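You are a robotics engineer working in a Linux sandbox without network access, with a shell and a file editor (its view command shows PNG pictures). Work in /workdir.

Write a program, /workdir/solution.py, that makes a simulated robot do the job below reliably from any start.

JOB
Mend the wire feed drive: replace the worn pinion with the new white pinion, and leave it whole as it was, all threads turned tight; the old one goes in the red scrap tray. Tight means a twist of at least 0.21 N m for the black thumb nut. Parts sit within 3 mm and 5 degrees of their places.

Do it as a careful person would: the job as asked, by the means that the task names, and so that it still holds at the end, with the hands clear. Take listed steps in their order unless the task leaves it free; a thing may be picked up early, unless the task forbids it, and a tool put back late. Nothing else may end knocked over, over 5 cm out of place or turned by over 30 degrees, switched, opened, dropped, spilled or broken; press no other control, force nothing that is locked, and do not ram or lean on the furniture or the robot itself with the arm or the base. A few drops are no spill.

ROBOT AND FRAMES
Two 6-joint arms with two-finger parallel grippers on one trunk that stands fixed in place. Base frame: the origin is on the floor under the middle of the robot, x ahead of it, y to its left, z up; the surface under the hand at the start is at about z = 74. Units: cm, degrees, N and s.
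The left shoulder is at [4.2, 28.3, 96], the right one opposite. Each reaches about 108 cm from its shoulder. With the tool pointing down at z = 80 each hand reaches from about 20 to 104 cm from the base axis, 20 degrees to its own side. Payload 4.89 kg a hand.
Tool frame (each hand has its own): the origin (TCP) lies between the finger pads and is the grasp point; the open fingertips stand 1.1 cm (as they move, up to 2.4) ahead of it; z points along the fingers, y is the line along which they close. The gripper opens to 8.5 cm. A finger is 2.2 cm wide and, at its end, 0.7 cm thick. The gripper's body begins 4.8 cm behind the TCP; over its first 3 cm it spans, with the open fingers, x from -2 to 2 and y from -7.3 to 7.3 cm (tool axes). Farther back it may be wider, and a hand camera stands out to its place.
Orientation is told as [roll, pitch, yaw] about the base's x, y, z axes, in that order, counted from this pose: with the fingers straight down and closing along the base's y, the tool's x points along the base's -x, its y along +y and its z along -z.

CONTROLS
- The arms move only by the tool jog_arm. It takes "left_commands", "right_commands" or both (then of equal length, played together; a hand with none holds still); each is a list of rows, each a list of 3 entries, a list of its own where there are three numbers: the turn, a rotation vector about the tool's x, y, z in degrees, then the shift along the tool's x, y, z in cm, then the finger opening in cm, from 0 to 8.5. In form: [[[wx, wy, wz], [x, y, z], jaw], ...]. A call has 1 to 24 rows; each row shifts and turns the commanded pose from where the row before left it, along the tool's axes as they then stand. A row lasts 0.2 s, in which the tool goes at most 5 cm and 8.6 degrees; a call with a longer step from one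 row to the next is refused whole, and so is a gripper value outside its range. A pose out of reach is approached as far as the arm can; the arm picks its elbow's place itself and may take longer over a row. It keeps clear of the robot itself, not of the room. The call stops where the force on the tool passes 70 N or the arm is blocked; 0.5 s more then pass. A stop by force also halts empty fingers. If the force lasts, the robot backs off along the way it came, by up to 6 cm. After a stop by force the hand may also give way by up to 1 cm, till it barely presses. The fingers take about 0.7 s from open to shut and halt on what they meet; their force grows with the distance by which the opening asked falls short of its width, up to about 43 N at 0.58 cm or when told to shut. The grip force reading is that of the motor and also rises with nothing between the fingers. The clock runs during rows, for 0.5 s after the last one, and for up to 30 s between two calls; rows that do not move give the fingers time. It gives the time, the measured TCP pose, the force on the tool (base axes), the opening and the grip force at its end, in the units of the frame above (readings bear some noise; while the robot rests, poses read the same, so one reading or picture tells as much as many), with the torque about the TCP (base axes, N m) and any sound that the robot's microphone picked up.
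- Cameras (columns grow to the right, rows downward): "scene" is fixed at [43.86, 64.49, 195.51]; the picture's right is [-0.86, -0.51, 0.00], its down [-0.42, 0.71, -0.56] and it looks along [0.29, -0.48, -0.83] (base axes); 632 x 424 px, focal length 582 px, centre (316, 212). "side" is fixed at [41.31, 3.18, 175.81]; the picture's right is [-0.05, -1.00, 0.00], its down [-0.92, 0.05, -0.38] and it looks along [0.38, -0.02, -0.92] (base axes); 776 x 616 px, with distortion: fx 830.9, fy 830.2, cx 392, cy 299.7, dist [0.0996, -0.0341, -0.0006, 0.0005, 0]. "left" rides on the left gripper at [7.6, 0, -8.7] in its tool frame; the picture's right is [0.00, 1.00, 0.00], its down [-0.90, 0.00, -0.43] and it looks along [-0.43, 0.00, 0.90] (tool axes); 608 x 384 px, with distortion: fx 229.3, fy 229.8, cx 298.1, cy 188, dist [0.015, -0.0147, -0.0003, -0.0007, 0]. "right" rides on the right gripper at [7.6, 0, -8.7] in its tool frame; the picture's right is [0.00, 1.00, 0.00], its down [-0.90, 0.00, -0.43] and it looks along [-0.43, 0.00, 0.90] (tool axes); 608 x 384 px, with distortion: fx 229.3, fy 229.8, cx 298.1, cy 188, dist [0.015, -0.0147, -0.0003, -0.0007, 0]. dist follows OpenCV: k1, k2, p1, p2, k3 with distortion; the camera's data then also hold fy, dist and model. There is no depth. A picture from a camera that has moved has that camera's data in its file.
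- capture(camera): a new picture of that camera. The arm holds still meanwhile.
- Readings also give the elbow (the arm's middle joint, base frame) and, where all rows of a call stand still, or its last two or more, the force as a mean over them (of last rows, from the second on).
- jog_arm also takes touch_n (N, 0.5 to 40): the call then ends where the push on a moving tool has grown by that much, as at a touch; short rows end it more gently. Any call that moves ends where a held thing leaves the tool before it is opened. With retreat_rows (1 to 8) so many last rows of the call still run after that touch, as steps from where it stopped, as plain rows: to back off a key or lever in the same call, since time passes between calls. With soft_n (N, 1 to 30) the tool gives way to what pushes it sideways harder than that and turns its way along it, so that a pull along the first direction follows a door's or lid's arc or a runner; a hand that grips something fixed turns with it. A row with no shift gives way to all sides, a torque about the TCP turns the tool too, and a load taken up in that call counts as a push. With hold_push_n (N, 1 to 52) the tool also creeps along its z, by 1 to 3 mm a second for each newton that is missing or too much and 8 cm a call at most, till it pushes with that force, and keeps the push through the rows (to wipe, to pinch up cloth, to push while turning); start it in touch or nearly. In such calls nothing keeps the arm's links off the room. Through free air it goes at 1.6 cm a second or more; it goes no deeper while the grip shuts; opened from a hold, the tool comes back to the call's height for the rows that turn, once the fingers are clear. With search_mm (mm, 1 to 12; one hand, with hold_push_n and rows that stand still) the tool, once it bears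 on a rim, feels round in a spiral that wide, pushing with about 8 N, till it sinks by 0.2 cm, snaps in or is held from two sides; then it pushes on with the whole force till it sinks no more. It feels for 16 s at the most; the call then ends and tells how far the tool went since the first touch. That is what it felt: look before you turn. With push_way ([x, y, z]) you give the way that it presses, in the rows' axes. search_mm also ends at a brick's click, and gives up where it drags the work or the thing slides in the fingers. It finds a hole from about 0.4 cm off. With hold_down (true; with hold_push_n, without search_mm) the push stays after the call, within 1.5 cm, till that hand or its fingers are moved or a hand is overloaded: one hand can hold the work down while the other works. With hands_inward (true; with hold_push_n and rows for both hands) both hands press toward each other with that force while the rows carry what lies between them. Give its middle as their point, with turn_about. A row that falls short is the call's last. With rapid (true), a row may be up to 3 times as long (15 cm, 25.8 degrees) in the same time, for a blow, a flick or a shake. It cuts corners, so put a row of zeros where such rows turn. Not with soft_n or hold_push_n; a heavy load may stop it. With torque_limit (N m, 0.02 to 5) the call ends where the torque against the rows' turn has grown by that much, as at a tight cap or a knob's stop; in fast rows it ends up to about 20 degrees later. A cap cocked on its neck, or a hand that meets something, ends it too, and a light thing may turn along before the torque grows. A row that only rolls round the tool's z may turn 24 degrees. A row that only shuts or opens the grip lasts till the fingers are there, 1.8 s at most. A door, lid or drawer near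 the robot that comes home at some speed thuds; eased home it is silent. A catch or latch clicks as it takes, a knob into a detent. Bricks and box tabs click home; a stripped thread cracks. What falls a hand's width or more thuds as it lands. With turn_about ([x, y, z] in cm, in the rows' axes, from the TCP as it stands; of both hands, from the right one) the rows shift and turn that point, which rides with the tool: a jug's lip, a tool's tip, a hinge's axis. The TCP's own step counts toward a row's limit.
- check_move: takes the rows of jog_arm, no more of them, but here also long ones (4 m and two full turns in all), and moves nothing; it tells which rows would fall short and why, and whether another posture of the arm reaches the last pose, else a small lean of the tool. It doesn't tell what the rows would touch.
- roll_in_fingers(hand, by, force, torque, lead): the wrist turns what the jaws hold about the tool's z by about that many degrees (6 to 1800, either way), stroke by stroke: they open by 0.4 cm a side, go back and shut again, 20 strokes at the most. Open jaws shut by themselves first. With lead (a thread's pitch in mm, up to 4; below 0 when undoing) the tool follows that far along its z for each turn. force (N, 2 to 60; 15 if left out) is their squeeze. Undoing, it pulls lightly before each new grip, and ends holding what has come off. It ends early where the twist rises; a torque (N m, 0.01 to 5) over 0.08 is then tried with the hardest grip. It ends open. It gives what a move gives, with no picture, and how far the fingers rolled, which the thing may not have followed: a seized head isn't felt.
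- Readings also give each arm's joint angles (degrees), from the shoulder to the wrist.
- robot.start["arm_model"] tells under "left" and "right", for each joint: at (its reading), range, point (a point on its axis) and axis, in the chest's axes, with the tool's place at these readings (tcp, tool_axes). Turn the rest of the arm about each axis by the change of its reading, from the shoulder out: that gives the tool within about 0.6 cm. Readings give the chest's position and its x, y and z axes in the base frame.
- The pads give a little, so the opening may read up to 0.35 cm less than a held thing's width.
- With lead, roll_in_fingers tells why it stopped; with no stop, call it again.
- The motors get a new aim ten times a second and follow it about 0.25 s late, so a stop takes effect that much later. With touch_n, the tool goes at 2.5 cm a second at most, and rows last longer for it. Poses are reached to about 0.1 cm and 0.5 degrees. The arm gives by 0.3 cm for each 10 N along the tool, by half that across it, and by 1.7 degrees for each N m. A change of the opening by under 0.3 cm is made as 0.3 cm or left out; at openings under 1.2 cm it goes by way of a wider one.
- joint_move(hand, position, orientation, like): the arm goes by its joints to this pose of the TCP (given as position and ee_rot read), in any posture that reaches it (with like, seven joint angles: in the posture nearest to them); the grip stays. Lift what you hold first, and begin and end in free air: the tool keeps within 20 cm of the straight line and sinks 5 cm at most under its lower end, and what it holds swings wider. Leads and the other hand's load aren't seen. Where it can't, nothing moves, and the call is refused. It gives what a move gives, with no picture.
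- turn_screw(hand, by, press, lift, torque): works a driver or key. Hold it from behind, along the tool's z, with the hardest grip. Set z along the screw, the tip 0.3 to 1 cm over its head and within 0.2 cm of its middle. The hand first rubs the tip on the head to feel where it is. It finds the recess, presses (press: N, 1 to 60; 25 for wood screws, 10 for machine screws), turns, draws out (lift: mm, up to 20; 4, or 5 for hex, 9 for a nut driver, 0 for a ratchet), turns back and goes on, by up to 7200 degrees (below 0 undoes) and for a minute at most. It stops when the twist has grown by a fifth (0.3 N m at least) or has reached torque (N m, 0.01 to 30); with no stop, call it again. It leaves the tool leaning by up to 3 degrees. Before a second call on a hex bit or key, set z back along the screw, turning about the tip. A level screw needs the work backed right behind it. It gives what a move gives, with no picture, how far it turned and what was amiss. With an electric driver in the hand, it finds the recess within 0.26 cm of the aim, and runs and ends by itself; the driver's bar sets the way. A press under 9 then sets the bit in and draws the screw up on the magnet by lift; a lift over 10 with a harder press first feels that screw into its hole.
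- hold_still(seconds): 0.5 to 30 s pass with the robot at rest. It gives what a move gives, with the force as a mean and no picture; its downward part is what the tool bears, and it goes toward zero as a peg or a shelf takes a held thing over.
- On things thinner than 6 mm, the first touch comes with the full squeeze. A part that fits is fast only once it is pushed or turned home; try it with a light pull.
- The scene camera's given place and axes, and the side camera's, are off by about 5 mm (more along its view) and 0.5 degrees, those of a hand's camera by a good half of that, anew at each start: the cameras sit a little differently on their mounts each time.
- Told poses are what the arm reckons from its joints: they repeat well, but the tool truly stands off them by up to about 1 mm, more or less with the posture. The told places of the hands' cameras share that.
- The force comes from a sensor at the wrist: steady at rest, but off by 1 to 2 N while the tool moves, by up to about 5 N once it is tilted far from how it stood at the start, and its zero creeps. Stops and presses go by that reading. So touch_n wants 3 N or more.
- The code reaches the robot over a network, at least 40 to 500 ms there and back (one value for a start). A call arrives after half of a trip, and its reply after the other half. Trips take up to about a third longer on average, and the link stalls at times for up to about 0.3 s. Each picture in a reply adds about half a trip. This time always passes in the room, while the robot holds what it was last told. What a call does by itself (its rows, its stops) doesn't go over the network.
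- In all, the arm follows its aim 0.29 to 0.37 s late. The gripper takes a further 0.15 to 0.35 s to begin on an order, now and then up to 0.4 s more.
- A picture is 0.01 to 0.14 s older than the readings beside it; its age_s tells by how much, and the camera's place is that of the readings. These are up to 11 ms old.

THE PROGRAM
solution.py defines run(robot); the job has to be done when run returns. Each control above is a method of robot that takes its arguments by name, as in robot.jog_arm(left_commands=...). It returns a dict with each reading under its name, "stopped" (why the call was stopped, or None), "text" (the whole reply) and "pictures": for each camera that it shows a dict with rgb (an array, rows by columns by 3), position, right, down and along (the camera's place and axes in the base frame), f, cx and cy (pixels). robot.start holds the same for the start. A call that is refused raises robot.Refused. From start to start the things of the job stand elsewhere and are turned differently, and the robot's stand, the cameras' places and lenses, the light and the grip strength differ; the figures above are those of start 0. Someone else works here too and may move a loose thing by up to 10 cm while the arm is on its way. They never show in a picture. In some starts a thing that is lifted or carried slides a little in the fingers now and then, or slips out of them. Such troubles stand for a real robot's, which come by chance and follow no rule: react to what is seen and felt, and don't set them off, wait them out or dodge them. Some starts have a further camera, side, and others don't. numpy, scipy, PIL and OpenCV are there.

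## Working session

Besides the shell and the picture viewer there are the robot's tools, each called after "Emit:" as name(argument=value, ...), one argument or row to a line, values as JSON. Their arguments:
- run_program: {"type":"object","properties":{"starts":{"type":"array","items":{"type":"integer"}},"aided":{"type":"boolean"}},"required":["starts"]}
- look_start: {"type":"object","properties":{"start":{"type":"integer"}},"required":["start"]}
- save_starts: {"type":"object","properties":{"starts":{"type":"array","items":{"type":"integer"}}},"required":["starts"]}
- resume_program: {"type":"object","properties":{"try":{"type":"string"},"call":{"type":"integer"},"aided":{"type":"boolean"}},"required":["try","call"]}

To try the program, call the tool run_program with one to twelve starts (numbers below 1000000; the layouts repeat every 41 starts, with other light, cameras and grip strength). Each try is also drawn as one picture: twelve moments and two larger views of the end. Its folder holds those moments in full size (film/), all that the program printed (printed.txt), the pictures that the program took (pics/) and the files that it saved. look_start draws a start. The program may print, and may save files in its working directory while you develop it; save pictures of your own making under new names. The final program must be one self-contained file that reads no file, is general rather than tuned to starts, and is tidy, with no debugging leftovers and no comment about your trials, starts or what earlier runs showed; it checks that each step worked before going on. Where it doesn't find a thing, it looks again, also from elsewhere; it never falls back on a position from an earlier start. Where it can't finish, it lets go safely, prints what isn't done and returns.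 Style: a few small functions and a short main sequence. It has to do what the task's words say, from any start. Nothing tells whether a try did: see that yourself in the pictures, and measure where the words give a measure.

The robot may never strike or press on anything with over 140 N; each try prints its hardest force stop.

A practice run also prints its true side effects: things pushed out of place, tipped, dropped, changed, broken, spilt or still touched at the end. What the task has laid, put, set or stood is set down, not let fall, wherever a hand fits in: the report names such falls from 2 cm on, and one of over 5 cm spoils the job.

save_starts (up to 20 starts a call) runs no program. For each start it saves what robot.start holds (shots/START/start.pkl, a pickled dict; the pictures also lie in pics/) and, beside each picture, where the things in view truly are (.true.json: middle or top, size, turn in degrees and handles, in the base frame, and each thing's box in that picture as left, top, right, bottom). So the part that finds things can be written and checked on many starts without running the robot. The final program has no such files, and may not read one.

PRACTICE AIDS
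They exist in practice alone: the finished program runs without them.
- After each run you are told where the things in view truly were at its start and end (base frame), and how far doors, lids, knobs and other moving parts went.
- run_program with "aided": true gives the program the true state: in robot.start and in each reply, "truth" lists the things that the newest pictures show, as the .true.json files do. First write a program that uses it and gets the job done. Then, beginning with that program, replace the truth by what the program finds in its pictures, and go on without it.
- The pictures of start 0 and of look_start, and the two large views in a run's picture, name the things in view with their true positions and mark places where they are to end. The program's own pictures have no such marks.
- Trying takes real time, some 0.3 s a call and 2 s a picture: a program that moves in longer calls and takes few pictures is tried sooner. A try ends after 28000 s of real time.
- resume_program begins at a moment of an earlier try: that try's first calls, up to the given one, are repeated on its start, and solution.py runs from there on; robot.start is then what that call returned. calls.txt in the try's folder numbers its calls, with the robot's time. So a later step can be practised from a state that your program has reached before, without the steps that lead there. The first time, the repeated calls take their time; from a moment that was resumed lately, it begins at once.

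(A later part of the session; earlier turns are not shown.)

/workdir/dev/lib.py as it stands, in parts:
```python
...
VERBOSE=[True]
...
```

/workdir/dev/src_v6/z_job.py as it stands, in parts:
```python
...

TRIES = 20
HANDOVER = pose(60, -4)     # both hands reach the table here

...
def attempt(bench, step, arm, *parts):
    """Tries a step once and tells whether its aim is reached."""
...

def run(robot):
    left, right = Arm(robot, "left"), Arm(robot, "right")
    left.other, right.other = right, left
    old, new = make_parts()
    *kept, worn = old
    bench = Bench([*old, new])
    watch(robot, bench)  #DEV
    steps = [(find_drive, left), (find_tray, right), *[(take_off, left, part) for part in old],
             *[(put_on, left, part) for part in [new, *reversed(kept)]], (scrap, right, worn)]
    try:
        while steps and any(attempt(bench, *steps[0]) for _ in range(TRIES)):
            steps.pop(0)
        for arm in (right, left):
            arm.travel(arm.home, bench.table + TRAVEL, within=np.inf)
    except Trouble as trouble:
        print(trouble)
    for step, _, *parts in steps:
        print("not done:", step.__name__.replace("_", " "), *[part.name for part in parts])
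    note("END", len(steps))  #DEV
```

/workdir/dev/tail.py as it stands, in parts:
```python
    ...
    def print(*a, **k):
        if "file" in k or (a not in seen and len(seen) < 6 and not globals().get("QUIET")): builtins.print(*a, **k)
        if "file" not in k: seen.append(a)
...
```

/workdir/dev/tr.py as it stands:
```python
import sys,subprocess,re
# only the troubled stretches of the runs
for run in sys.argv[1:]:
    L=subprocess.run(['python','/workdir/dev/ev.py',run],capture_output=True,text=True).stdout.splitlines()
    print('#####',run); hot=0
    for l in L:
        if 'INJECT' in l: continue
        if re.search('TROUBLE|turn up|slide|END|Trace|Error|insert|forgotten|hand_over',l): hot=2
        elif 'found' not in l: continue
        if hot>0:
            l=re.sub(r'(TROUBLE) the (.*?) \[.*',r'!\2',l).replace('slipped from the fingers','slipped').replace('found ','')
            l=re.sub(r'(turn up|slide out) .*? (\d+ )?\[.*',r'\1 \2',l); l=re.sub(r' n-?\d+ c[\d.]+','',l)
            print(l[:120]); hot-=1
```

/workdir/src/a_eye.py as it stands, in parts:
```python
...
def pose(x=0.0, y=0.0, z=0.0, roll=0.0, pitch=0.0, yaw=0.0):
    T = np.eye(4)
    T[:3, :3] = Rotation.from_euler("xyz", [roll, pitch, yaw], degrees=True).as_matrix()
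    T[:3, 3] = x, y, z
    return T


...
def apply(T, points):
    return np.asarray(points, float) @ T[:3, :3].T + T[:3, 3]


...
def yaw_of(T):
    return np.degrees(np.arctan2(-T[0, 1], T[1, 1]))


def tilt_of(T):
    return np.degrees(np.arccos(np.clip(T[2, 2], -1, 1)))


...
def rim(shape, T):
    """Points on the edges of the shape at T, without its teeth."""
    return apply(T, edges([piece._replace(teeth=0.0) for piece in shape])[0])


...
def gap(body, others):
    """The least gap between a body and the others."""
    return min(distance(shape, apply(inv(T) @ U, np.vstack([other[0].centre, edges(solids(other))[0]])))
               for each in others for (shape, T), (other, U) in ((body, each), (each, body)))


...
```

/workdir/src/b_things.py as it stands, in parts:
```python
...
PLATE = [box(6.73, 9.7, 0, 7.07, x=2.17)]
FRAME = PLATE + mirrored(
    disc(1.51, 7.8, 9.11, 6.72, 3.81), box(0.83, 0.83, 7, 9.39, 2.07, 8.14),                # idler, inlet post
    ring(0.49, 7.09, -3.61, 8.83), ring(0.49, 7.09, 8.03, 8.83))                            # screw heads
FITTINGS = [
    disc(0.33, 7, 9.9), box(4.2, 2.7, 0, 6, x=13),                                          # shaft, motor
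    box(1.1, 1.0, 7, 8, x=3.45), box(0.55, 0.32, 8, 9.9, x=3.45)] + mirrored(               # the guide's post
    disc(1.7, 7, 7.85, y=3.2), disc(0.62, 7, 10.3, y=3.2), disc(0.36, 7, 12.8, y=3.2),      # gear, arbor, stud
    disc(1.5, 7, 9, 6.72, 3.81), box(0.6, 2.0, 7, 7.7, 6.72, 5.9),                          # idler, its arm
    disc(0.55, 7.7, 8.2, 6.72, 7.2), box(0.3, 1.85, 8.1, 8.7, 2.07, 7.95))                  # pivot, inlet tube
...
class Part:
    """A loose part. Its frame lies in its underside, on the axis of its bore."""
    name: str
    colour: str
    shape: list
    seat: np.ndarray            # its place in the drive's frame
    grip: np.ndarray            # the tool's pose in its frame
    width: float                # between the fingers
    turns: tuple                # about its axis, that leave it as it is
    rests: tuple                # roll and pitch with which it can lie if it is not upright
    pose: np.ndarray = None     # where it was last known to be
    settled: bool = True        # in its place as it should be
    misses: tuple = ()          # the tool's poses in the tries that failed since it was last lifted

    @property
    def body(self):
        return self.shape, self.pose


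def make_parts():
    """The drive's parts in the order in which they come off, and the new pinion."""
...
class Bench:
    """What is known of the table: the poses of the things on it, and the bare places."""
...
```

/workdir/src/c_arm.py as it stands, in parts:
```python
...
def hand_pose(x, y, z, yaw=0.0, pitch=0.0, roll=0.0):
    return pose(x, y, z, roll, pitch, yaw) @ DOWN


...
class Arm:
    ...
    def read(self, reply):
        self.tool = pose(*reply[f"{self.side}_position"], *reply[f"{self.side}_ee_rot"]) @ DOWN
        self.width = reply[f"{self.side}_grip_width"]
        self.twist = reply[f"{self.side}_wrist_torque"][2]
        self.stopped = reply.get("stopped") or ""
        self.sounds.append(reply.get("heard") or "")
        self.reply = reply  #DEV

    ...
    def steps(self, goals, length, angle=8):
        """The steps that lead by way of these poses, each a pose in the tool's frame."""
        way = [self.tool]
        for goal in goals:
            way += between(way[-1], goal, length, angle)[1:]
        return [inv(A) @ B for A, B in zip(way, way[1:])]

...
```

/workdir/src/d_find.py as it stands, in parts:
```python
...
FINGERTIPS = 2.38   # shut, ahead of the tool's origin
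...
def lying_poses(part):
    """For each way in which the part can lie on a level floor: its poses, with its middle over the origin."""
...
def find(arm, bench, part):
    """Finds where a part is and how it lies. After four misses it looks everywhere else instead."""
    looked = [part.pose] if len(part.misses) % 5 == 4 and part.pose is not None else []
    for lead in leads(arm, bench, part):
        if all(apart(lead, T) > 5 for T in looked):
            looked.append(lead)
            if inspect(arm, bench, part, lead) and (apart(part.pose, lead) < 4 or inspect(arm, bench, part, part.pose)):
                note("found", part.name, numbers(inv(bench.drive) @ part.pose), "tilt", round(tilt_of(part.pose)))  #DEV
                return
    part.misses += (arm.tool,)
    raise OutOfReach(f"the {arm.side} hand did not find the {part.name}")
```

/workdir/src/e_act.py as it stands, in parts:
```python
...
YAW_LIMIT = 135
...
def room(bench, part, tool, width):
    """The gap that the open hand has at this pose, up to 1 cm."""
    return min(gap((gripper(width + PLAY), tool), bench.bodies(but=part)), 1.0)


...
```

Emit:
run_program(
  starts=[241,242,243,244,246,247,248,249],
  aided=true,
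)

```text
start 241: the program ran to its end; ended at 1582 s after 716 calls; force stops 0; side effects: none; picture: runs/034_start241/film.png
truly, at the start (base frame, cm): white pinion middle [84.9, 28.6, 74.9], turned 118.0 degrees; brass wire guide middle [89.9, 10.0, 83.1], turned -90.0 degrees; red bearing bar middle [87.0, 10.0, 84.9], turned -90.0 degrees; steel feed roller middle [87.0, 13.2, 83.1], turned -90.0 degrees; steel feed roller middle [87.0, 6.8, 83.1], turned -90.0 degrees; black thumb nut middle [87.0, 13.2, 86.2], turned -90.0 degrees; black thumb nut middle [87.0, 6.8, 86.2], turned -90.0 degrees; worn pinion middle [87.0, 10.0, 82.0], turned -90.0 degrees; scrap top [90.0, -22.0, 74.4], turned -90.0 degrees
truly, at the end (base frame, cm): white pinion middle [87.0, 10.0, 82.0], turned 174.0 degrees; brass wire guide middle [89.9, 9.9, 83.1], turned -90.0 degrees; red bearing bar middle [87.0, 10.0, 84.9], turned -90.0 degrees; steel feed roller middle [87.0, 13.1, 83.1], turned -82.0 degrees; steel feed roller middle [87.0, 6.8, 83.1], turned -90.0 degrees; black thumb nut middle [87.0, 13.2, 86.2], turned 113.0 degrees; black thumb nut middle [87.0, 6.8, 86.2], turned -172.0 degrees; worn pinion middle [89.9, -22.1, 75.3], turned -90.0 degrees; scrap top [90.0, -22.0, 74.4], turned -90.0 degrees
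the cap slipped from the fingers
the fingers missed the white pinion
the white pinion slipped from the fingers
the cap slipped from the fingers
the cap slipped from the fingers
the left feed roller slipped from the fingers

start 242: the program ran to its end; ended at 12678 s after 4703 calls; force stops 0; side effects: fd roll1 on the floor; picture: runs/034_start242/film.png
truly, at the start (base frame, cm): white pinion middle [70.3, 18.1, 74.9], turned -68.0 degrees; brass wire guide middle [74.8, 0.0, 83.1], turned -90.0 degrees; red bearing bar middle [72.0, 0.0, 84.9], turned -90.0 degrees; steel feed roller middle [72.0, 3.2, 83.1], turned -90.0 degrees; steel feed roller middle [72.0, -3.2, 83.1], turned -90.0 degrees; black thumb nut middle [72.0, 3.2, 86.2], turned -90.0 degrees; black thumb nut middle [72.0, -3.2, 86.2], turned -90.0 degrees; worn pinion middle [72.0, 0.0, 82.0], turned -90.0 degrees; scrap top [75.0, -32.0, 74.4], turned -90.0 degrees; red scrap tray middle [75.0, -32.0, 75.5], turned -90.0 degrees
truly, at the end (base frame, cm): white pinion middle [72.0, 0.0, 82.0], turned -43.0 degrees; brass wire guide middle [74.9, 0.0, 83.1], turned -90.0 degrees; red bearing bar middle [46.0, -6.0, 74.5], turned -90.0 degrees; steel feed roller middle [72.0, 3.2, 83.1], turned -90.0 degrees; steel feed roller middle [27.6, 29.7, 1.9], turned 128.0 degrees; blue pinion cap middle [72.0, 0.0, 83.6], turned -89.0 degrees; black thumb nut middle [61.2, 5.3, 74.8], turned -111.0 degrees; black thumb nut middle [52.0, 4.1, 74.8], turned 43.0 degrees; worn pinion middle [58.0, -10.0, 74.9], turned -90.0 degrees; scrap top [75.0, -32.0, 74.4], turned -90.0 degrees; red scrap tray middle [75.0, -32.0, 75.5], turned -90.0 degrees
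the left thumb nut slipped from the fingers
the right feed roller slipped from the fingers
the left hand did not find the right feed roller
the fingers missed the right feed roller
the wire guide slipped from the fingers
the left hand did not find the white pinion

start 243: the program ran to its end; ended at 1985 s after 913 calls; force stops 0; side effects: none; picture: runs/034_start243/film.png
truly, at the start (base frame, cm): white pinion middle [61.7, 17.7, 74.9], turned -142.0 degrees; brass wire guide middle [74.9, 5.0, 83.1], turned -90.0 degrees; red bearing bar middle [72.0, 5.0, 84.9], turned -90.0 degrees; steel feed roller middle [72.0, 8.2, 83.1], turned -90.0 degrees; steel feed roller middle [72.0, 1.8, 83.1], turned -90.0 degrees; black thumb nut middle [72.0, 8.2, 86.2], turned -90.0 degrees; black thumb nut middle [72.0, 1.8, 86.2], turned -90.0 degrees; worn pinion middle [72.0, 5.0, 82.0], turned -90.0 degrees; scrap top [75.0, -27.0, 74.4], turned -90.0 degrees; red scrap tray middle [75.0, -27.0, 75.5], turned -90.0 degrees
truly, at the end (base frame, cm): white pinion middle [72.0, 5.0, 82.0], turned -162.0 degrees; brass wire guide middle [74.9, 5.0, 83.1], turned -90.0 degrees; red bearing bar middle [72.0, 4.9, 84.9], turned -90.0 degrees; steel feed roller middle [72.0, 8.2, 83.1], turned -179.0 degrees; steel feed roller middle [72.0, 1.8, 83.1], turned -116.0 degrees; black thumb nut middle [72.0, 8.2, 86.2], turned 36.0 degrees; black thumb nut middle [72.0, 1.8, 86.2], turned -63.0 degrees; worn pinion middle [74.7, -27.1, 75.3], turned -90.0 degrees; scrap top [75.0, -27.0, 74.4], turned -90.0 degrees; red scrap tray middle [75.0, -27.0, 75.5], turned -90.0 degrees
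the left feed roller slipped from the fingers
the worn pinion slipped from the fingers
the cap slipped from the fingers
the cap slipped from the fingers
the cap slipped from the fingers
the left feed roller slipped from the fingers

start 244: the program ran to its end; ended at 1327 s after 625 calls; force stops 0; side effects: none; picture: runs/034_start244/film.png
truly, at the start (base frame, cm): white pinion middle [80.2, 13.1, 74.9], turned 166.0 degrees; brass wire guide middle [79.8, 0.0, 83.1], turned -90.0 degrees; red bearing bar middle [77.0, 0.0, 84.9], turned -90.0 degrees; steel feed roller middle [77.0, 3.2, 83.1], turned -90.0 degrees; steel feed roller middle [77.0, -3.2, 83.1], turned -90.0 degrees; black thumb nut middle [77.0, 3.2, 86.2], turned -90.0 degrees; black thumb nut middle [77.0, -3.2, 86.2], turned -90.0 degrees; worn pinion middle [77.0, 0.0, 82.0], turned -90.0 degrees; scrap top [80.0, -32.0, 74.4], turned -90.0 degrees; red scrap tray middle [80.0, -32.0, 75.5], turned -90.0 degrees
truly, at the end (base frame, cm): white pinion middle [77.0, 0.0, 82.0], turned 9.0 degrees; brass wire guide middle [79.8, 0.0, 83.1], turned -90.0 degrees; red bearing bar middle [77.0, 0.0, 84.9], turned -90.0 degrees; steel feed roller middle [77.0, 3.1, 83.1], turned -30.0 degrees; steel feed roller middle [77.0, -3.2, 83.1], turned -91.0 degrees; black thumb nut middle [77.0, 3.2, 86.2], turned -174.0 degrees; black thumb nut middle [77.0, -3.2, 86.2], turned 116.0 degrees; worn pinion middle [79.9, -32.0, 75.3], turned -155.0 degrees; scrap top [80.0, -32.0, 74.4], turned -90.0 degrees; red scrap tray middle [80.0, -32.0, 75.5], turned -90.0 degrees
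the left thumb nut slipped from the fingers
the left feed roller slipped from the fingers
the worn pinion slipped from the fingers
the white pinion slipped from the fingers
the white pinion slipped from the fingers
the fingers met something over the left feed roller

start 246: the program ran to its end; ended at 1209 s after 572 calls; force stops 0; side effects: none; picture: runs/034_start246/film.png
truly, at the start (base frame, cm): white pinion middle [77.7, 23.9, 74.9], turned 141.0 degrees; brass wire guide middle [79.8, 10.0, 83.1], turned -90.0 degrees; red bearing bar middle [77.0, 10.0, 84.9], turned -90.0 degrees; steel feed roller middle [77.0, 13.2, 83.1], turned -90.0 degrees; steel feed roller middle [77.0, 6.8, 83.1], turned -90.0 degrees; black thumb nut middle [77.0, 13.2, 86.2], turned -90.0 degrees; black thumb nut middle [77.0, 6.8, 86.2], turned -90.0 degrees; worn pinion middle [77.0, 10.0, 82.0], turned -90.0 degrees; scrap top [80.0, -22.0, 74.4], turned -90.0 degrees
truly, at the end (base frame, cm): white pinion middle [77.7, 23.9, 74.9], turned 141.0 degrees; brass wire guide middle [80.4, 12.2, 82.1], turned -99.0 degrees; red bearing bar middle [52.4, 13.7, 74.5], turned -90.0 degrees; steel feed roller middle [63.0, 8.0, 75.2], turned -90.0 degrees; steel feed roller middle [69.2, 15.6, 75.2], turned 109.0 degrees; blue pinion cap middle [77.0, 10.0, 83.6], turned -93.0 degrees; black thumb nut middle [70.4, 5.8, 74.8], turned -54.0 degrees; black thumb nut middle [57.0, 14.0, 74.8], turned 147.0 degrees; worn pinion middle [77.0, 10.0, 82.0], turned -90.0 degrees; scrap top [80.0, -22.0, 74.4], turned -90.0 degrees
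the left thumb nut slipped from the fingers
the bearing bar slipped from the fingers
the right feed roller slipped from the fingers
the right feed roller slipped from the fingers
the wire guide slipped from the fingers
the fingers met something over the wire guide

start 247: the program ran to its end; ended at 1456 s after 605 calls; force stops 0; side effects: none; picture: runs/034_start247/film.png
truly, at the start (base frame, cm): white pinion middle [77.1, 12.6, 74.9], turned 11.0 degrees; brass wire guide middle [74.8, -5.0, 83.1], turned -90.0 degrees; red bearing bar middle [72.0, -5.0, 84.9], turned -90.0 degrees; steel feed roller middle [72.0, -1.8, 83.1], turned -90.0 degrees; steel feed roller middle [72.0, -8.2, 83.1], turned -90.0 degrees; black thumb nut middle [72.0, -1.8, 86.2], turned -90.0 degrees; black thumb nut middle [72.0, -8.2, 86.2], turned -90.0 degrees; worn pinion middle [72.0, -5.0, 82.0], turned -90.0 degrees; scrap top [75.0, -37.0, 74.4], turned -90.0 degrees; red scrap tray middle [75.0, -37.0, 75.5], turned -90.0 degrees
truly, at the end (base frame, cm): white pinion middle [72.0, -5.0, 82.0], turned -18.0 degrees; brass wire guide middle [74.9, -5.0, 83.1], turned -90.0 degrees; red bearing bar middle [72.0, -5.0, 84.9], turned -90.0 degrees; steel feed roller middle [72.0, -1.8, 83.1], turned -72.0 degrees; steel feed roller middle [72.0, -8.2, 83.1], turned -90.0 degrees; black thumb nut middle [72.0, -1.8, 86.2], turned 119.0 degrees; black thumb nut middle [72.0, -8.2, 86.2], turned 11.0 degrees; worn pinion middle [74.9, -37.0, 75.3], turned -90.0 degrees; scrap top [75.0, -37.0, 74.4], turned -90.0 degrees; red scrap tray middle [75.0, -37.0, 75.5], turned -90.0 degrees
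the left thumb nut slipped from the fingers
the right feed roller slipped from the fingers
the left feed roller slipped from the fingers
the left thumb nut slipped from the fingers
the left thumb nut slipped from the fingers

start 248: the program ran to its end; ended at 1527 s after 680 calls; force stops 0; side effects: none; picture: runs/034_start248/film.png
truly, at the start (base frame, cm): white pinion middle [85.5, 28.5, 74.9], turned 126.0 degrees; brass wire guide middle [84.9, 15.0, 83.1], turned -90.0 degrees; red bearing bar middle [82.0, 15.0, 84.9], turned -90.0 degrees; steel feed roller middle [82.0, 18.2, 83.1], turned -90.0 degrees; steel feed roller middle [82.0, 11.8, 83.1], turned -90.0 degrees; black thumb nut middle [82.0, 18.2, 86.2], turned -90.0 degrees; black thumb nut middle [82.0, 11.8, 86.2], turned -90.0 degrees; worn pinion middle [82.0, 15.0, 82.0], turned -90.0 degrees; scrap top [85.0, -17.0, 74.4], turned -90.0 degrees
truly, at the end (base frame, cm): white pinion middle [82.0, 15.0, 82.0], turned -66.0 degrees; brass wire guide middle [84.8, 15.0, 83.1], turned -90.0 degrees; red bearing bar middle [82.0, 15.0, 84.9], turned -90.0 degrees; steel feed roller middle [82.0, 18.2, 83.1], turned 31.0 degrees; steel feed roller middle [82.0, 11.8, 83.1], turned -89.0 degrees; black thumb nut middle [82.0, 18.2, 86.2], turned 8.0 degrees; black thumb nut middle [82.0, 11.8, 86.2], turned 113.0 degrees; worn pinion middle [84.7, -17.0, 75.3], turned -90.0 degrees; scrap top [85.0, -17.0, 74.4], turned -90.0 degrees
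the right feed roller slipped from the fingers
the left feed roller slipped from the fingers
the wire guide slipped from the fingers
the cap slipped from the fingers
the worn pinion slipped from the fingers
the white pinion slipped from the fingers

start 249: the program ran to its end; ended at 1633 s after 719 calls; force stops 0; side effects: none; picture: runs/034_start249/film.png
truly, at the start (base frame, cm): white pinion middle [71.7, 21.6, 74.9], turned 146.0 degrees; brass wire guide middle [79.9, 5.0, 83.1], turned -90.0 degrees; red bearing bar middle [77.0, 5.0, 84.9], turned -90.0 degrees; steel feed roller middle [77.0, 8.2, 83.1], turned -90.0 degrees; steel feed roller middle [77.0, 1.8, 83.1], turned -90.0 degrees; black thumb nut middle [77.0, 8.2, 86.2], turned -90.0 degrees; black thumb nut middle [77.0, 1.8, 86.2], turned -90.0 degrees; worn pinion middle [77.0, 5.0, 82.0], turned -90.0 degrees; scrap top [80.0, -27.0, 74.4], turned -90.0 degrees; red scrap tray middle [80.0, -27.0, 75.5], turned -90.0 degrees
truly, at the end (base frame, cm): white pinion middle [77.0, 5.0, 82.0], turned 151.0 degrees; brass wire guide middle [79.9, 5.0, 83.1], turned -90.0 degrees; red bearing bar middle [77.0, 5.0, 84.9], turned -90.0 degrees; steel feed roller middle [77.0, 8.2, 83.1], turned -90.0 degrees; steel feed roller middle [77.0, 1.8, 83.1], turned -90.0 degrees; black thumb nut middle [77.0, 8.2, 86.2], turned -33.0 degrees; black thumb nut middle [77.0, 1.8, 86.2], turned 111.0 degrees; worn pinion middle [79.6, -27.2, 75.3], turned -90.0 degrees; scrap top [80.0, -27.0, 74.4], turned -90.0 degrees; red scrap tray middle [80.0, -27.0, 75.5], turned -90.0 degrees
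the left thumb nut slipped from the fingers
the wire guide slipped from the fingers
the cap slipped from the fingers
the cap slipped from the fingers
the cap slipped from the fingers
the fingers missed the cap
```

```bash
cd /workdir && python dev/tr.py 034_start242 | grep -v insert | head -70; grep INJECT runs/034_start242/log.txt
```

```text
##### 034_start242
284 v14 !left thumb nut slipped
297 v16 left thumb nut (-10.9,5.3,0.0) tilt 0 s73 f0.88 | true (-10.7,5.2,0.8) 0
370 v20 !right feed roller slipped
590 v56 !left hand did not find the right feed roller
603 == hand_over ['right feed roller']
638 v62 right feed roller (-2.1,17.9,0.0) tilt 0 s13 f0.31 | true (-1.6,18.0,0.9) 0
651 v62 !fingers missed the right feed roller
666 v64 right feed roller (-2.8,18.2,0.0) tilt 0 s4 f0.37 | true (-2.1,18.0,0.9) 0
729 v68 !wire guide slipped
750 v74 wire guide (7.6,-16.6,0.9) tilt 90 s70 f0.79 | true (6.5,-16.3,0.9) 90
992 v110 !left hand did not find the white pinion
1001 == hand_over ['white pinion']
1153 v139 !right hand did not find the white pinion
1217 v151 white pinion (3.8,-6.1,9.7) tilt 130 s0 f0.41 | true (-13.9,-10.1,0.9) 0
1227 turn up 80 
1237 v152 !fingers missed the white pinion
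1404 v182 !left hand did not find the white pinion
1415 == hand_over ['white pinion']
1571 v211 !right hand did not find the white pinion
1754 v243 !left hand did not find the white pinion
1762 == hand_over ['white pinion']
1907 v270 !right hand did not find the white pinion
2070 v298 !left hand did not find the white pinion
2080 == hand_over ['white pinion']
2252 v331 !right hand did not find the white pinion
2417 forgotten right feed roller
2417 v361 white pinion (-4.6,6.4,8.6) tilt 103 s2 f0.44 | true (-2.1,18.0,0.9) 0
2425 turn up 12 
2436 v362 !fingers missed the white pinion
2459 v367 white pinion (-2.2,18.1,0.0) tilt 0 s77 f0.83 | true (-2.1,18.0,0.9) 0
2547 turn up 60 
2575 v378 wire guide (-13.9,-19.9,0.9) tilt 90 s101 f0.80 | true (-15.0,-19.5,0.9) 90
2580 turn up 5 
2593 v379 !wire guide slipped
2617 v383 wire guide (-21.3,-25.9,0.9) tilt 90 s97 f0.71 | true (-22.0,-25.1,0.9) 90
2625 turn up 5 
2659 v386 wire guide (-16.1,-24.0,0.0) tilt 0 s125 f0.80 | true (-15.3,-24.1,1.1) 0
2667 turn up 
2677 v387 !wire guide slipped
2689 v389 wire guide (-17.4,-23.1,0.0) tilt 0 s126 f0.81 | true (-16.6,-23.1,1.1) 0
2697 turn up 
2727 v392 wire guide (-22.1,-23.9,0.0) tilt 0 s153 f0.85 | true (-22.0,-23.4,1.1) 0
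2782 v396 !left feed roller slipped
2806 v400 left feed roller (-24.0,9.8,0.0) tilt 0 s267 f0.82 | true (-23.8,9.7,1.2) 0
3072 v440 !left hand did not find the right feed roller
3082 == hand_over ['right feed roller']
3292 v475 !right hand did not find the right feed roller
3512 v511 !left hand did not find the right feed roller
3524 == hand_over ['right feed roller']
3754 v552 !right hand did not find the right feed roller
3966 v586 !left hand did not find the right feed roller
3979 == hand_over ['right feed roller']
4213 v623 !right hand did not find the right feed roller
4485 v663 !left hand did not find the right feed roller
4500 == hand_over ['right feed roller']
4722 v698 !right hand did not find the right feed roller
4988 v734 !left hand did not find the right feed roller
5005 == hand_over ['right feed roller']
5289 v775 !right hand did not find the right feed roller
5548 v811 !left hand did not find the right feed roller
5565 == hand_over ['right feed roller']
5807 v848 !right hand did not find the right feed roller
5863 forgotten right thumb nut
6070 v888 !left hand did not find the right feed roller
6084 == hand_over ['right feed roller']
6338 v925 !right hand did not find the right feed roller
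6625 v965 !left hand did not find the right feed roller
6640 == hand_over ['right feed roller']
6914 v1006 !right hand did not find the right feed roller
 284.7 INJECT left thumb nut [-7.2   6.4   8.65]
 370.1 INJECT right feed roller [-4.34 -1.04 11.41]
 729.1 INJECT wire guide [-2.4  -0.64 13.19]
2593.0 INJECT wire guide [-18.58 -22.     5.2 ]
2677.5 INJECT wire guide [-16.69 -22.58   4.5 ]
2782.1 INJECT left feed roller [-19.13   8.28   4.54]
```

```bash
cd /workdir && python dev/ev.py 034_start246 380 | cut -c1-140 | head -90
```

```text
383 turn up right feed roller -1 [72.73 10.33 83.68 0. 0. 0. ] 3.92 [ 0. 0. 0. 0. 0. 90.]
399 INJECT right feed roller [-7.82 -1.04 8.14]
399 v26 TROUBLE the right feed roller slipped from the fingers [-7.88 -1.06 10.83 -0.2 -0.3 28.01]
404 == take_off ['right feed roller']
409 forgotten left thumb nut
429 v30 found right feed roller (-7.8,5.6,-0.0) tilt 0 s164 f0.83 n89 c0.78 | true (-7.8,5.6,1.2) 0
429 == take_off ['left feed roller']
480 also left thumb nut [ -6.52 -4.2 1.58 180. 0. -179.89]
480 v33 found left feed roller (-14.0,-2.0,-0.0) tilt 0 s226 f0.79 n119 c0.79 | true (-14.0,-2.0,1.2) 0
480 == take_off ['wire guide']
502 INJECT wire guide [-2.78 3.73 13.75]
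502 v34 TROUBLE the wire guide slipped from the fingers [-2.77 3.74 16.85 -0.1 0. -0.09]
519 v38 found wire guide (2.7,2.3,9.4) tilt 180 s99 f0.81 n34 c0.88 | true (3.4,2.2,8.1) 180
529 turn up wire guide 290 [79.67 12.24 84.9 0. 0. -9.28] 1.8 [ 0. 0. 0. -0. 60. 90.]
538 v40 TROUBLE the fingers met something over the wire guide [ 2.74 2.21 11.74 0. -0.1 -9.09]
545 v42 found wire guide (2.7,2.3,9.4) tilt 180 s81 f0.81 n25 c0.83 | true (3.4,2.2,8.1) 180
554 turn up wire guide 300 [ 80.09 11.18 83.87 0. -15. 80.5 ] 3.46 [ 0. 0. 0. -0. 60. 90.]
564 v44 TROUBLE the fingers met something over the wire guide [ 2.97 0.59 12.57 0.4 -14.9 80.61]
573 v46 found wire guide (2.7,2.3,9.4) tilt 180 s69 f0.84 n17 c0.79 | true (3.4,2.2,8.1) 180
582 turn up wire guide 322 [ 78.42 12.45 83.91 0. -30. -9.51] 1.8 [ 0. 0. 0. -0. 60. 90.]
590 v48 TROUBLE the fingers met something over the wire guide [ -0.23 2.85 12.75 -0.2 -29.8 -9.19]
597 v50 found wire guide (2.7,2.3,9.4) tilt 180 s97 f0.80 n34 c0.88 | true (3.4,2.2,8.1) 180
607 turn up wire guide 321 [ 80.25 12.14 84.9 0. 0. -99.23] 3.46 [ 0. 0. 0. -0. 60. 90.]
616 v52 TROUBLE the fingers met something over the wire guide [ 3.29 2.14 14.29 0.1 0. -99.19]
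651 v60 TROUBLE the left hand did not find the wire guide [ 7.91 0.08 25.46 -0.3 -0.2 0.11]
654 == hand_over ['wire guide']
668 v63 found wire guide (2.8,2.3,9.4) tilt 180 s66 f0.77 n20 c0.74 | true (3.4,2.2,8.1) 180
675 turn up wire guide 319 [80.33 12.21 84.9 0. 0. 81.38] 3.46 [ 0. 0. 0. 0. 60. -90.]
681 v64 TROUBLE the right hand did not get to [80. 12. 90.] [ 1.88 1.91 17.49 -0.6 -0.4 76.31]
684 == take_off ['wire guide']
695 v66 found wire guide (2.7,2.3,9.4) tilt 180 s100 f0.81 n35 c0.88 | true (3.4,2.2,8.1) 180
704 turn up wire guide 332 [79.68 12.24 84.91 0. 0. -9.43] 1.8 [ 0. 0. 0. -0. 60. 90.]
714 v68 TROUBLE the fingers met something over the wire guide [ 2.73 2.27 11.75 -0.1 -0.2 -9.19]
722 v70 found wire guide (2.7,2.3,9.4) tilt 180 s85 f0.84 n26 c0.82 | true (3.4,2.2,8.1) 180
731 turn up wire guide 338 [ 80.07 11.18 83.87 0. -15. 80.7 ] 3.46 [ 0. 0. 0. -0. 60. 90.]
740 v72 TROUBLE the fingers met something over the wire guide [ 2.91 0.6 12.6 0.3 -14.9 80.71]
749 v74 found wire guide (2.7,2.3,9.4) tilt 180 s66 f0.82 n16 c0.79 | true (3.4,2.2,8.1) 180
758 turn up wire guide 354 [ 80.01 10.91 83.91 0. 30. -99.3 ] 3.46 [ 0. 0. 0. -0. -30. 90.]
768 v76 TROUBLE the fingers met something over the wire guide [ 2.76 -0.63 12.66 0. 29.7 -99.39]
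802 v84 TROUBLE the left hand did not find the wire guide [ 7.97 0.02 25.37 -0.2 0.1 0.01]
805 == hand_over ['wire guide']
819 v87 found wire guide (2.8,2.4,9.4) tilt 180 s83 f0.81 n29 c0.78 | true (3.4,2.2,8.1) 180
826 turn up wire guide 362 [ 78.55 12.51 83.9 0. -30. -9.12] 1.8 [ 0. 0. 0. 0. 60. -90.]
834 v88 TROUBLE the fingers met something over the wire guide [ 0. 2.87 12.78 -0.1 -29.9 -8.99]
837 == take_off ['wire guide']
848 v90 found wire guide (2.7,2.3,9.4) tilt 180 s68 f0.81 n18 c0.79 | true (3.4,2.2,8.1) 180
857 turn up wire guide 366 [ 80.22 12.14 84.9 0. 0. -99.17] 3.46 [ 0. 0. 0. -0. 60. 90.]
866 v92 TROUBLE the fingers met something over the wire guide [ 3.24 2.28 14.29 0.2 -0.3 -99.19]
875 v94 found wire guide (2.7,2.3,9.4) tilt 180 s97 f0.80 n34 c0.89 | true (3.4,2.2,8.1) 180
884 turn up wire guide 371 [79.65 12.23 84.91 0. 0. -9.33] 1.8 [ 0. 0. 0. -0. 60. 90.]
894 v96 TROUBLE the fingers met something over the wire guide [ 2.71 2.32 11.75 -0.3 0. -9.09]
901 v98 found wire guide (2.7,2.3,9.4) tilt 180 s85 f0.83 n26 c0.84 | true (3.4,2.2,8.1) 180
910 turn up wire guide 377 [ 80.44 13.37 83.9 0. -30. -99.34] 3.46 [ 0. 0. 0. -0. 60. 90.]
921 v100 TROUBLE the fingers met something over the wire guide [ 3.81 4.51 11.81 0.1 -29.9 -99.39]
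956 v108 TROUBLE the left hand did not find the wire guide [ 7.85 0.13 25.48 0.1 -0.1 0.01]
958 == hand_over ['wire guide']
972 v111 found wire guide (2.8,2.4,9.4) tilt 180 s92 f0.83 n33 c0.83 | true (3.4,2.2,8.1) 180
979 turn up wire guide 369 [80.38 12.22 84.9 0. 0. 80.91] 3.46 [ 0. 0. 0. 0. 60. -90.]
986 v112 TROUBLE the right hand did not get to [80. 12. 90.] [ 1.68 1.91 17.84 -0.3 -0.5 74.31]
989 == take_off ['wire guide']
1001 v114 found wire guide (2.7,2.3,9.4) tilt 180 s86 f0.84 n26 c0.81 | true (3.4,2.2,8.1) 180
1011 turn up wire guide 381 [ 80.09 11.19 83.88 0. -15. 80.79] 3.46 [ 0. 0. 0. -0. 60. 90.]
1021 v116 TROUBLE the fingers met something over the wire guide [ 3.01 0.46 12.56 0.4 -14.7 80.51]
1029 v118 found wire guide (2.7,2.3,9.4) tilt 180 s66 f0.80 n17 c0.78 | true (3.4,2.2,8.1) 180
1038 turn up wire guide 396 [ 80.02 10.91 83.91 -0. 30. -99.26] 3.46 [ 0. 0. 0. -0. -30. 90.]
1049 v120 TROUBLE the fingers met something over the wire guide [ 2.82 -0.64 12.63 -0.1 29.8 -99.49]
1058 v122 found wire guide (2.7,2.3,9.4) tilt 180 s94 f0.79 n32 c0.89 | true (3.4,2.2,8.1) 180
1067 turn up wire guide 400 [ 78.44 12.45 83.9 -0. -30. -9.49] 1.8 [ 0. 0. 0. -0. 60. 90.]
1075 v124 TROUBLE the fingers met something over the wire guide [ -0.01 2.8 12.81 -0.1 -30. -9.19]
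1108 v132 TROUBLE the left hand did not find the wire guide [ 8.15 -0.08 25.51 -0.2 0.1 -0.39]
1111 == hand_over ['wire guide']
1125 v135 found wire guide (2.8,2.4,9.4) tilt 180 s62 f0.75 n19 c0.73 | true (3.4,2.2,8.1) 180
1131 turn up wire guide 398 [ 80.33 12.23 84.9 0. 0. -98.53] 3.46 [ 0. 0. 0. 0. 60. -90.]
1138 v136 TROUBLE the right hand did not get to [80. 12. 90.] [ 1.68 1.85 17.79 0.3 0.3 -91.19]
1141 == take_off ['wire guide']
1152 v138 found wire guide (2.7,2.3,9.4) tilt 180 s99 f0.82 n35 c0.88 | true (3.4,2.2,8.1) 180
1161 turn up wire guide 401 [80.44 13.38 83.92 -0. 30. 80.74] 3.46 [ 0. 0. 0. -0. -30. 90.]
1172 v140 TROUBLE the fingers met something over the wire guide [ 3.64 4.56 11.89 -0.3 29.9 80.91]
1181 v142 found wire guide (2.7,2.3,9.4) tilt 180 s82 f0.82 n25 c0.84 | true (3.4,2.2,8.1) 180
1189 turn up wire guide 408 [79.65 12.25 84.9 0. 0. -9.29] 1.8 [ 0. 0. 0. -0. 60. 90.]
1199 v144 TROUBLE the fingers met something over the wire guide [ 2.67 2.37 11.73 -0.2 -0.3 -9.39]
1208 END 12
```

```bash
cd /workdir && rm -rf dev/src_v7 && cp -r src dev/src_v7 && python - <<'E'
def sub(path, *pairs):
    s=open(path).read()
    for a,b in pairs:
        assert s.count(a)==1,(path,a,s.count(a))
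        s=s.replace(a,b)
    open(path,'w').write(s)
sub('src/b_things.py',
('''since it was last lifted
''','''since it was last lifted
    searches: int = 0           # made in vain since it was last seen
'''))
sub('src/d_find.py',
('''                return
    part.misses += (arm.tool,)
''','''                part.searches = 0
                return True
    part.misses, part.searches = (*part.misses, arm.tool), part.searches + 1
'''))
sub('src/z_job.py',
("TRIES = 20\n","TRIES, SEARCHES = 20, 6     # at most: for one step, and of the whole table for one part\n"),
('''def run(robot):''','''def carry_out(bench, step, arm, *parts):
    """Tries a step until its aim is reached or there is no more hope. Tells whether it is reached."""
    for _ in range(TRIES):
        if attempt(bench, step, arm, *parts):
            return True
        if any(part.searches >= SEARCHES for part in parts):
            break
    return False


def run(robot):'''),
('''    steps = [(find_drive, left), (find_tray, right), *[(take_off, left, part) for part in old],
''','''    steps = [(find_drive, left), (find_tray, right), (find, left, new), *[(take_off, left, part) for part in old],
'''),
('''        while steps and any(attempt(bench, *steps[0]) for _ in range(TRIES)):''','''        while steps and carry_out(bench, *steps[0]):'''))
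E
cat dev/t25.py; ./build.sh final; cat > dev/t27.py <<'E'
# share of random resting places on the plate / by the wall that have a grasp with room
from lib import *
import lib, sys, time
rng=np.random.default_rng(int(sys.argv[1])); VERBOSE[0]=False
def grasps(part, yawstep, styles):
    up = part.pose[:3, 2]
    if abs(up[2]) < 0.95: yaws = np.degrees(np.arctan2(up[1], up[0])) + np.arange(0, 360, yawstep)
    else: yaws = yaw_of(part.pose) + np.arange(0, 360, 30 if len(part.turns) > 2 else yawstep)
    for yaw in yaws:
        heading = pose(*apply(part.pose, part.shape[0].centre), yaw=yaw)
        _, ys, zs = rim(part.shape, inv(heading) @ part.pose).T
        for pitch, aside, deepest, shift in styles:
            lean=np.sin(np.radians(pitch))
            z = max(zs.min() + 0.2 + 1.1 * abs(lean), zs.max() - deepest, -1.0)
            middle, width = (ys[zs > z].min() + ys[zs > z].max()) / 2, np.ptp(ys[zs > z])
            tips = heading @ hand_pose(aside - 1.3 * lean, middle+shift, z, 0, pitch)
            if width < 6 and abs(yaw_of(tips)) <= YAW_LIMIT: yield tips @ pose(z=-FINGERTIPS), width
P=range(-30,31,15); A=(0,-.7,.7); S=(0,-.35,.35)
now=[(0,0,.9,0),*product(P,A,[3.],[0])]
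sets={'now':(90,now),'shallow':(90,[*product([0],A,[.9],[0]),*product(P,A,[3.],[0])]),'shift':(90,[*product([0],A,[.9],S),*product(P,A,[3.],S)]),
 'diag':(30,now),'all':(30,[*product([0],A,[.9],S),*product(P,A,[3.],S)])}
t0=time.time()
while time.time()-t0<1500:
    old,new=make_parts(); b=Bench([*old,new]); b.drive=pose(77,5,74); k=rng.integers(len(old)); part=old[k]
    if part.colour=='red': continue
    for q in old[k+1:]: q.pose=b.drive@q.seat
    ways=list(lying_poses(part)); w=ways[0 if rng.random()<.4 else rng.integers(len(ways))]
    plate=rng.random()<.6
    x,y,z=(rng.uniform(-4.3,6),rng.uniform(-7,7),7.07) if plate else (rng.uniform(-8,-5),rng.uniform(-8,8),0)
    part.pose=b.drive@pose(x,y,z,yaw=rng.uniform(0,360))@w[0]
    others=[(FRAME[1:]+FITTINGS if plate else PLATE,b.drive)]+[q.body for q in old[k+1:]]
    if gap(part.body,others)<0: continue
    out=[]
    for name,(st,styles) in sets.items():
        best=-9
        for tool,width in grasps(part,st,styles):
            best=max(best,room(b,part,tool,width))
            if best>0.05: break
        out.append(best)
        if name=='now' and best>0.05: out*=len(sets); break
    print('plate' if plate else 'wall',part.name.split()[-1],round(tilt_of(part.pose)),*np.round(out,2),flush=True)
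E
cd dev; (nohup python t27.py 1 > t27a.out 2>&1 &); (nohup python t27.py 2 > t27b.out 2>&1 &); sleep 20; cat t27a.out | head
```

```text
from lib import *
import lib,random,warnings,time
warnings.simplefilter('ignore')
from multiprocessing import Pool
def one(seed):
    random.seed(seed); old,new=make_parts(); b=Bench(old); b.drive=pose(z=74)
    k=random.choice([0,1,3,4,5,6,7,7]); p=old[k]
    for q in old[k+1:]: q.pose=b.drive@q.seat
    while 1:
        T=random.choice(random.choice(list(lying_poses(p)))); x,y=random.uniform(-8,8),random.uniform(-13,13)
        p.pose=pose(x,y,74)@T
        if 0<gap(p.body,b.bodies(but=p))<0.8 and not b.near_drive(p.pose,0): break
    t0=time.time()
    a=max(room(b,p,t,w) for t,w,_ in any_grasps(p)); dt=time.time()-t0
    return p.name,x,y,tilt_of(p.pose),a,dt
with Pool(2) as P: R=P.map(one,range(60))
A=np.array([r[1:] for r in R]); np.set_printoptions(precision=2); print((A[:,3]>0).mean(),A[:,4].mean(),A[:,4].max())
for r in R:
    if r[4]<0: print(r[0],np.array(r[1:5]))
1199 solution.py
plate nut 180 0.27 0.27 0.27 0.27 0.27
plate nut 90 -0.02 0.2 0.2 -0.02 0.15
wall cap 180 0.07 0.07 0.07 0.07 0.07
wall cap 0 0.66 0.66 0.66 0.66 0.66
wall nut 0 0.39 0.39 0.39 0.39 0.39
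plate guide 90 1.0 1.0 1.0 1.0 1.0
```

Emit:
run_program(
  starts=[250,251,252,253,254,255],
)

```text
start 250: the program ran to its end; ended at 1075 s after 508 calls; force stops 0; side effects: none; picture: runs/035_start250/film.png
truly, at the start (base frame, cm): white pinion middle [72.5, 22.4, 74.9], turned -108.0 degrees; brass wire guide middle [74.8, 0.0, 83.1], turned -90.0 degrees; red bearing bar middle [72.0, 0.0, 84.9], turned -90.0 degrees; steel feed roller middle [72.0, 3.2, 83.1], turned -90.0 degrees; steel feed roller middle [72.0, -3.2, 83.1], turned -90.0 degrees; black thumb nut middle [72.0, 3.2, 86.2], turned -90.0 degrees; black thumb nut middle [72.0, -3.2, 86.2], turned -90.0 degrees; worn pinion middle [72.0, 0.0, 82.0], turned -90.0 degrees; scrap top [75.0, -32.0, 74.4], turned -90.0 degrees
truly, at the end (base frame, cm): white pinion middle [72.0, 0.0, 82.0], turned -114.0 degrees; brass wire guide middle [74.8, 0.0, 83.1], turned -90.0 degrees; red bearing bar middle [72.0, -0.1, 84.9], turned -90.0 degrees; steel feed roller middle [72.0, 3.2, 83.1], turned -90.0 degrees; steel feed roller middle [72.0, -3.2, 83.1], turned -90.0 degrees; black thumb nut middle [72.0, 3.2, 86.2], turned 108.0 degrees; black thumb nut middle [72.0, -3.2, 86.2], turned 110.0 degrees; worn pinion middle [74.9, -32.1, 75.3], turned -90.0 degrees; scrap top [75.0, -32.0, 74.4], turned -90.0 degrees

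start 251: the program ran to its end; ended at 1091 s after 535 calls; force stops 0; side effects: none; picture: runs/035_start251/film.png
truly, at the start (base frame, cm): white pinion middle [61.1, 1.3, 74.9], turned -178.0 degrees; brass wire guide middle [74.8, 0.0, 83.1], turned -90.0 degrees; red bearing bar middle [72.0, 0.0, 84.9], turned -90.0 degrees; steel feed roller middle [72.0, 3.2, 83.1], turned -90.0 degrees; steel feed roller middle [72.0, -3.2, 83.1], turned -90.0 degrees; black thumb nut middle [72.0, 3.2, 86.2], turned -90.0 degrees; black thumb nut middle [72.0, -3.2, 86.2], turned -90.0 degrees; worn pinion middle [72.0, 0.0, 82.0], turned -90.0 degrees; scrap top [75.0, -32.0, 74.4], turned -90.0 degrees; red scrap tray middle [75.0, -32.0, 75.5], turned -90.0 degrees
truly, at the end (base frame, cm): white pinion middle [72.0, 0.0, 82.0], turned -114.0 degrees; brass wire guide middle [74.9, 0.0, 83.1], turned -90.0 degrees; red bearing bar middle [72.1, 0.0, 84.9], turned -90.0 degrees; steel feed roller middle [72.0, 3.2, 83.1], turned -90.0 degrees; steel feed roller middle [72.0, -3.2, 83.1], turned -91.0 degrees; black thumb nut middle [72.0, 3.2, 86.2], turned 108.0 degrees; black thumb nut middle [72.0, -3.2, 86.2], turned 8.0 degrees; worn pinion middle [74.8, -32.1, 75.3], turned -90.0 degrees; scrap top [75.0, -32.0, 74.4], turned -90.0 degrees; red scrap tray middle [75.0, -32.0, 75.5], turned -90.0 degrees
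the right thumb nut slipped from the fingers
the fingers missed the right thumb nut

start 252: the program ran to its end; ended at 1109 s after 526 calls; force stops 0; side effects: none; picture: runs/035_start252/film.png
truly, at the start (base frame, cm): white pinion middle [75.6, 17.6, 74.9], turned 80.0 degrees; brass wire guide middle [69.9, 5.0, 83.1], turned -90.0 degrees; red bearing bar middle [67.0, 5.0, 84.9], turned -90.0 degrees; steel feed roller middle [67.0, 8.2, 83.1], turned -90.0 degrees; steel feed roller middle [67.0, 1.8, 83.1], turned -90.0 degrees; black thumb nut middle [67.0, 8.2, 86.2], turned -90.0 degrees; black thumb nut middle [67.0, 1.8, 86.2], turned -90.0 degrees; worn pinion middle [67.0, 5.0, 82.0], turned -90.0 degrees; scrap top [70.0, -27.0, 74.4], turned -90.0 degrees; red scrap tray middle [70.0, -27.0, 75.5], turned -90.0 degrees
truly, at the end (base frame, cm): white pinion middle [67.0, 5.0, 82.0], turned -90.0 degrees; brass wire guide middle [69.9, 5.0, 83.1], turned -90.0 degrees; red bearing bar middle [67.0, 5.0, 84.9], turned -90.0 degrees; steel feed roller middle [67.0, 8.2, 83.1], turned -90.0 degrees; steel feed roller middle [67.0, 1.8, 83.1], turned -91.0 degrees; black thumb nut middle [67.0, 8.2, 86.2], turned 118.0 degrees; black thumb nut middle [67.0, 1.8, 86.2], turned 111.0 degrees; worn pinion middle [69.6, -27.1, 75.3], turned -90.0 degrees; scrap top [70.0, -27.0, 74.4], turned -90.0 degrees; red scrap tray middle [70.0, -27.0, 75.5], turned -90.0 degrees
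the left thumb nut slipped from the fingers
the fingers missed the right feed roller

start 253: the program ran to its end; ended at 1162 s after 554 calls; force stops 0; side effects: none; picture: runs/035_start253/film.png
truly, at the start (base frame, cm): white pinion middle [81.4, 28.0, 74.9], turned -44.0 degrees; brass wire guide middle [79.9, 5.0, 83.1], turned -90.0 degrees; red bearing bar middle [77.0, 5.0, 84.9], turned -90.0 degrees; steel feed roller middle [77.0, 8.2, 83.1], turned -90.0 degrees; steel feed roller middle [77.0, 1.8, 83.1], turned -90.0 degrees; black thumb nut middle [77.0, 8.2, 86.2], turned -90.0 degrees; black thumb nut middle [77.0, 1.8, 86.2], turned -90.0 degrees; worn pinion middle [77.0, 5.0, 82.0], turned -90.0 degrees; scrap top [80.0, -27.0, 74.4], turned -90.0 degrees; red scrap tray middle [80.0, -27.0, 75.5], turned -90.0 degrees
truly, at the end (base frame, cm): white pinion middle [77.0, 4.9, 82.0], turned -42.0 degrees; brass wire guide middle [79.8, 4.9, 83.1], turned -90.0 degrees; red bearing bar middle [77.0, 5.0, 84.9], turned -90.0 degrees; steel feed roller middle [77.0, 8.2, 83.1], turned -90.0 degrees; steel feed roller middle [77.0, 1.7, 83.1], turned -90.0 degrees; black thumb nut middle [77.0, 8.2, 86.2], turned 93.0 degrees; black thumb nut middle [77.0, 1.8, 86.2], turned 8.0 degrees; worn pinion middle [79.8, -27.0, 75.3], turned -91.0 degrees; scrap top [80.0, -27.0, 74.4], turned -90.0 degrees; red scrap tray middle [80.0, -27.0, 75.5], turned -90.0 degrees
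the wire guide slipped from the fingers
the wire guide slipped from the fingers

start 254: the program ran to its end; ended at 1190 s after 570 calls; force stops 0; side effects: none; picture: runs/035_start254/film.png
truly, at the start (base frame, cm): white pinion middle [53.3, 22.5, 74.9], turned 72.0 degrees; brass wire guide middle [74.9, 10.0, 83.1], turned -90.0 degrees; red bearing bar middle [72.0, 10.0, 84.9], turned -90.0 degrees; steel feed roller middle [72.0, 13.2, 83.1], turned -90.0 degrees; steel feed roller middle [72.0, 6.8, 83.1], turned -90.0 degrees; black thumb nut middle [72.0, 13.2, 86.2], turned -90.0 degrees; black thumb nut middle [72.0, 6.8, 86.2], turned -90.0 degrees; worn pinion middle [72.0, 10.0, 82.0], turned -90.0 degrees; scrap top [75.0, -22.0, 74.4], turned -90.0 degrees; red scrap tray middle [75.0, -22.0, 75.5], turned -90.0 degrees
truly, at the end (base frame, cm): white pinion middle [72.0, 10.0, 82.0], turned 79.0 degrees; brass wire guide middle [74.8, 10.0, 83.1], turned -91.0 degrees; red bearing bar middle [72.0, 9.9, 84.9], turned -90.0 degrees; steel feed roller middle [72.0, 13.2, 83.1], turned -90.0 degrees; steel feed roller middle [72.0, 6.7, 83.1], turned 0.0 degrees; black thumb nut middle [72.0, 13.2, 86.2], turned 10.0 degrees; black thumb nut middle [72.0, 6.8, 86.2], turned 9.0 degrees; worn pinion middle [74.8, -22.1, 75.3], turned -89.0 degrees; scrap top [75.0, -22.0, 74.4], turned -90.0 degrees; red scrap tray middle [75.0, -22.0, 75.5], turned -90.0 degrees
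the fingers met something over the worn pinion
the right feed roller slipped from the fingers
the fingers missed the bearing bar

start 255: the program ran to its end; ended at 1332 s after 532 calls; force stops 0; side effects: none; picture: runs/035_start255/film.png
truly, at the start (base frame, cm): white pinion middle [71.1, -1.4, 74.9], turned 168.0 degrees; brass wire guide middle [84.8, 0.0, 83.1], turned -90.0 degrees; red bearing bar middle [82.0, 0.0, 84.9], turned -90.0 degrees; steel feed roller middle [82.0, 3.2, 83.1], turned -90.0 degrees; steel feed roller middle [82.0, -3.2, 83.1], turned -90.0 degrees; black thumb nut middle [82.0, 3.2, 86.2], turned -90.0 degrees; black thumb nut middle [82.0, -3.2, 86.2], turned -90.0 degrees; worn pinion middle [82.0, 0.0, 82.0], turned -90.0 degrees; scrap top [85.0, -32.0, 74.4], turned -90.0 degrees
truly, at the end (base frame, cm): white pinion middle [82.0, 0.0, 82.0], turned -138.0 degrees; brass wire guide middle [84.9, 0.0, 83.1], turned -90.0 degrees; red bearing bar middle [82.0, -0.1, 84.9], turned -90.0 degrees; steel feed roller middle [82.0, 3.2, 83.1], turned -90.0 degrees; steel feed roller middle [82.0, -3.2, 83.1], turned -90.0 degrees; black thumb nut middle [82.0, 3.2, 86.2], turned 117.0 degrees; black thumb nut middle [82.0, -3.2, 86.2], turned 99.0 degrees; worn pinion middle [84.9, -32.2, 75.3], turned -90.0 degrees; scrap top [85.0, -32.0, 74.4], turned -90.0 degrees
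the bearing bar slipped from the fingers
the bearing bar slipped from the fingers
```

```bash
cd /workdir && cp solution.py dev/final_035.py && rm -rf dev/src_v8 && cp -r src dev/src_v8 && cat dev/t27a.out dev/t27b.out | python -c "
import sys,numpy as np,collections
R=[l.split() for l in sys.stdin if l.startswith(('plate','wall'))]
print('now shallow shift diag all')
for w in ('plate','wall'):
    A=np.array([r[3:] for r in R if r[0]==w],float); print(w,len(A),(A>0.05).mean(0).round(2),(A>-0.1).mean(0).round(2))
    for n in sorted({r[1] for r in R}):
        A=np.array([r[3:] for r in R if r[0]==w and r[1]==n],float); print('   ',n,len(A),(A>0.05).mean(0).round(2))
"
```

```text
now shallow shift diag all
plate 554 [0.82 0.85 0.89 0.88 0.92] [0.91 0.93 0.96 0.95 0.98]
    cap 145 [0.71 0.72 0.84 0.81 0.91]
    guide 74 [0.88 0.92 0.93 1.   1.  ]
    nut 150 [0.73 0.76 0.8  0.78 0.82]
    pinion 100 [0.95 0.97 0.97 0.96 0.97]
    roller 85 [0.95 1.   1.   1.   1.  ]
wall 1019 [0.88 0.89 0.9  0.98 0.98] [0.91 0.91 0.93 1.   1.  ]
    cap 188 [0.87 0.87 0.9  0.92 0.94]
    guide 140 [0.74 0.75 0.77 0.99 0.99]
    nut 323 [0.91 0.91 0.93 0.99 0.99]
    pinion 158 [0.88 0.88 0.89 0.97 0.98]
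    roller 210 [0.94 0.96 0.96 1.   1.  ]
```

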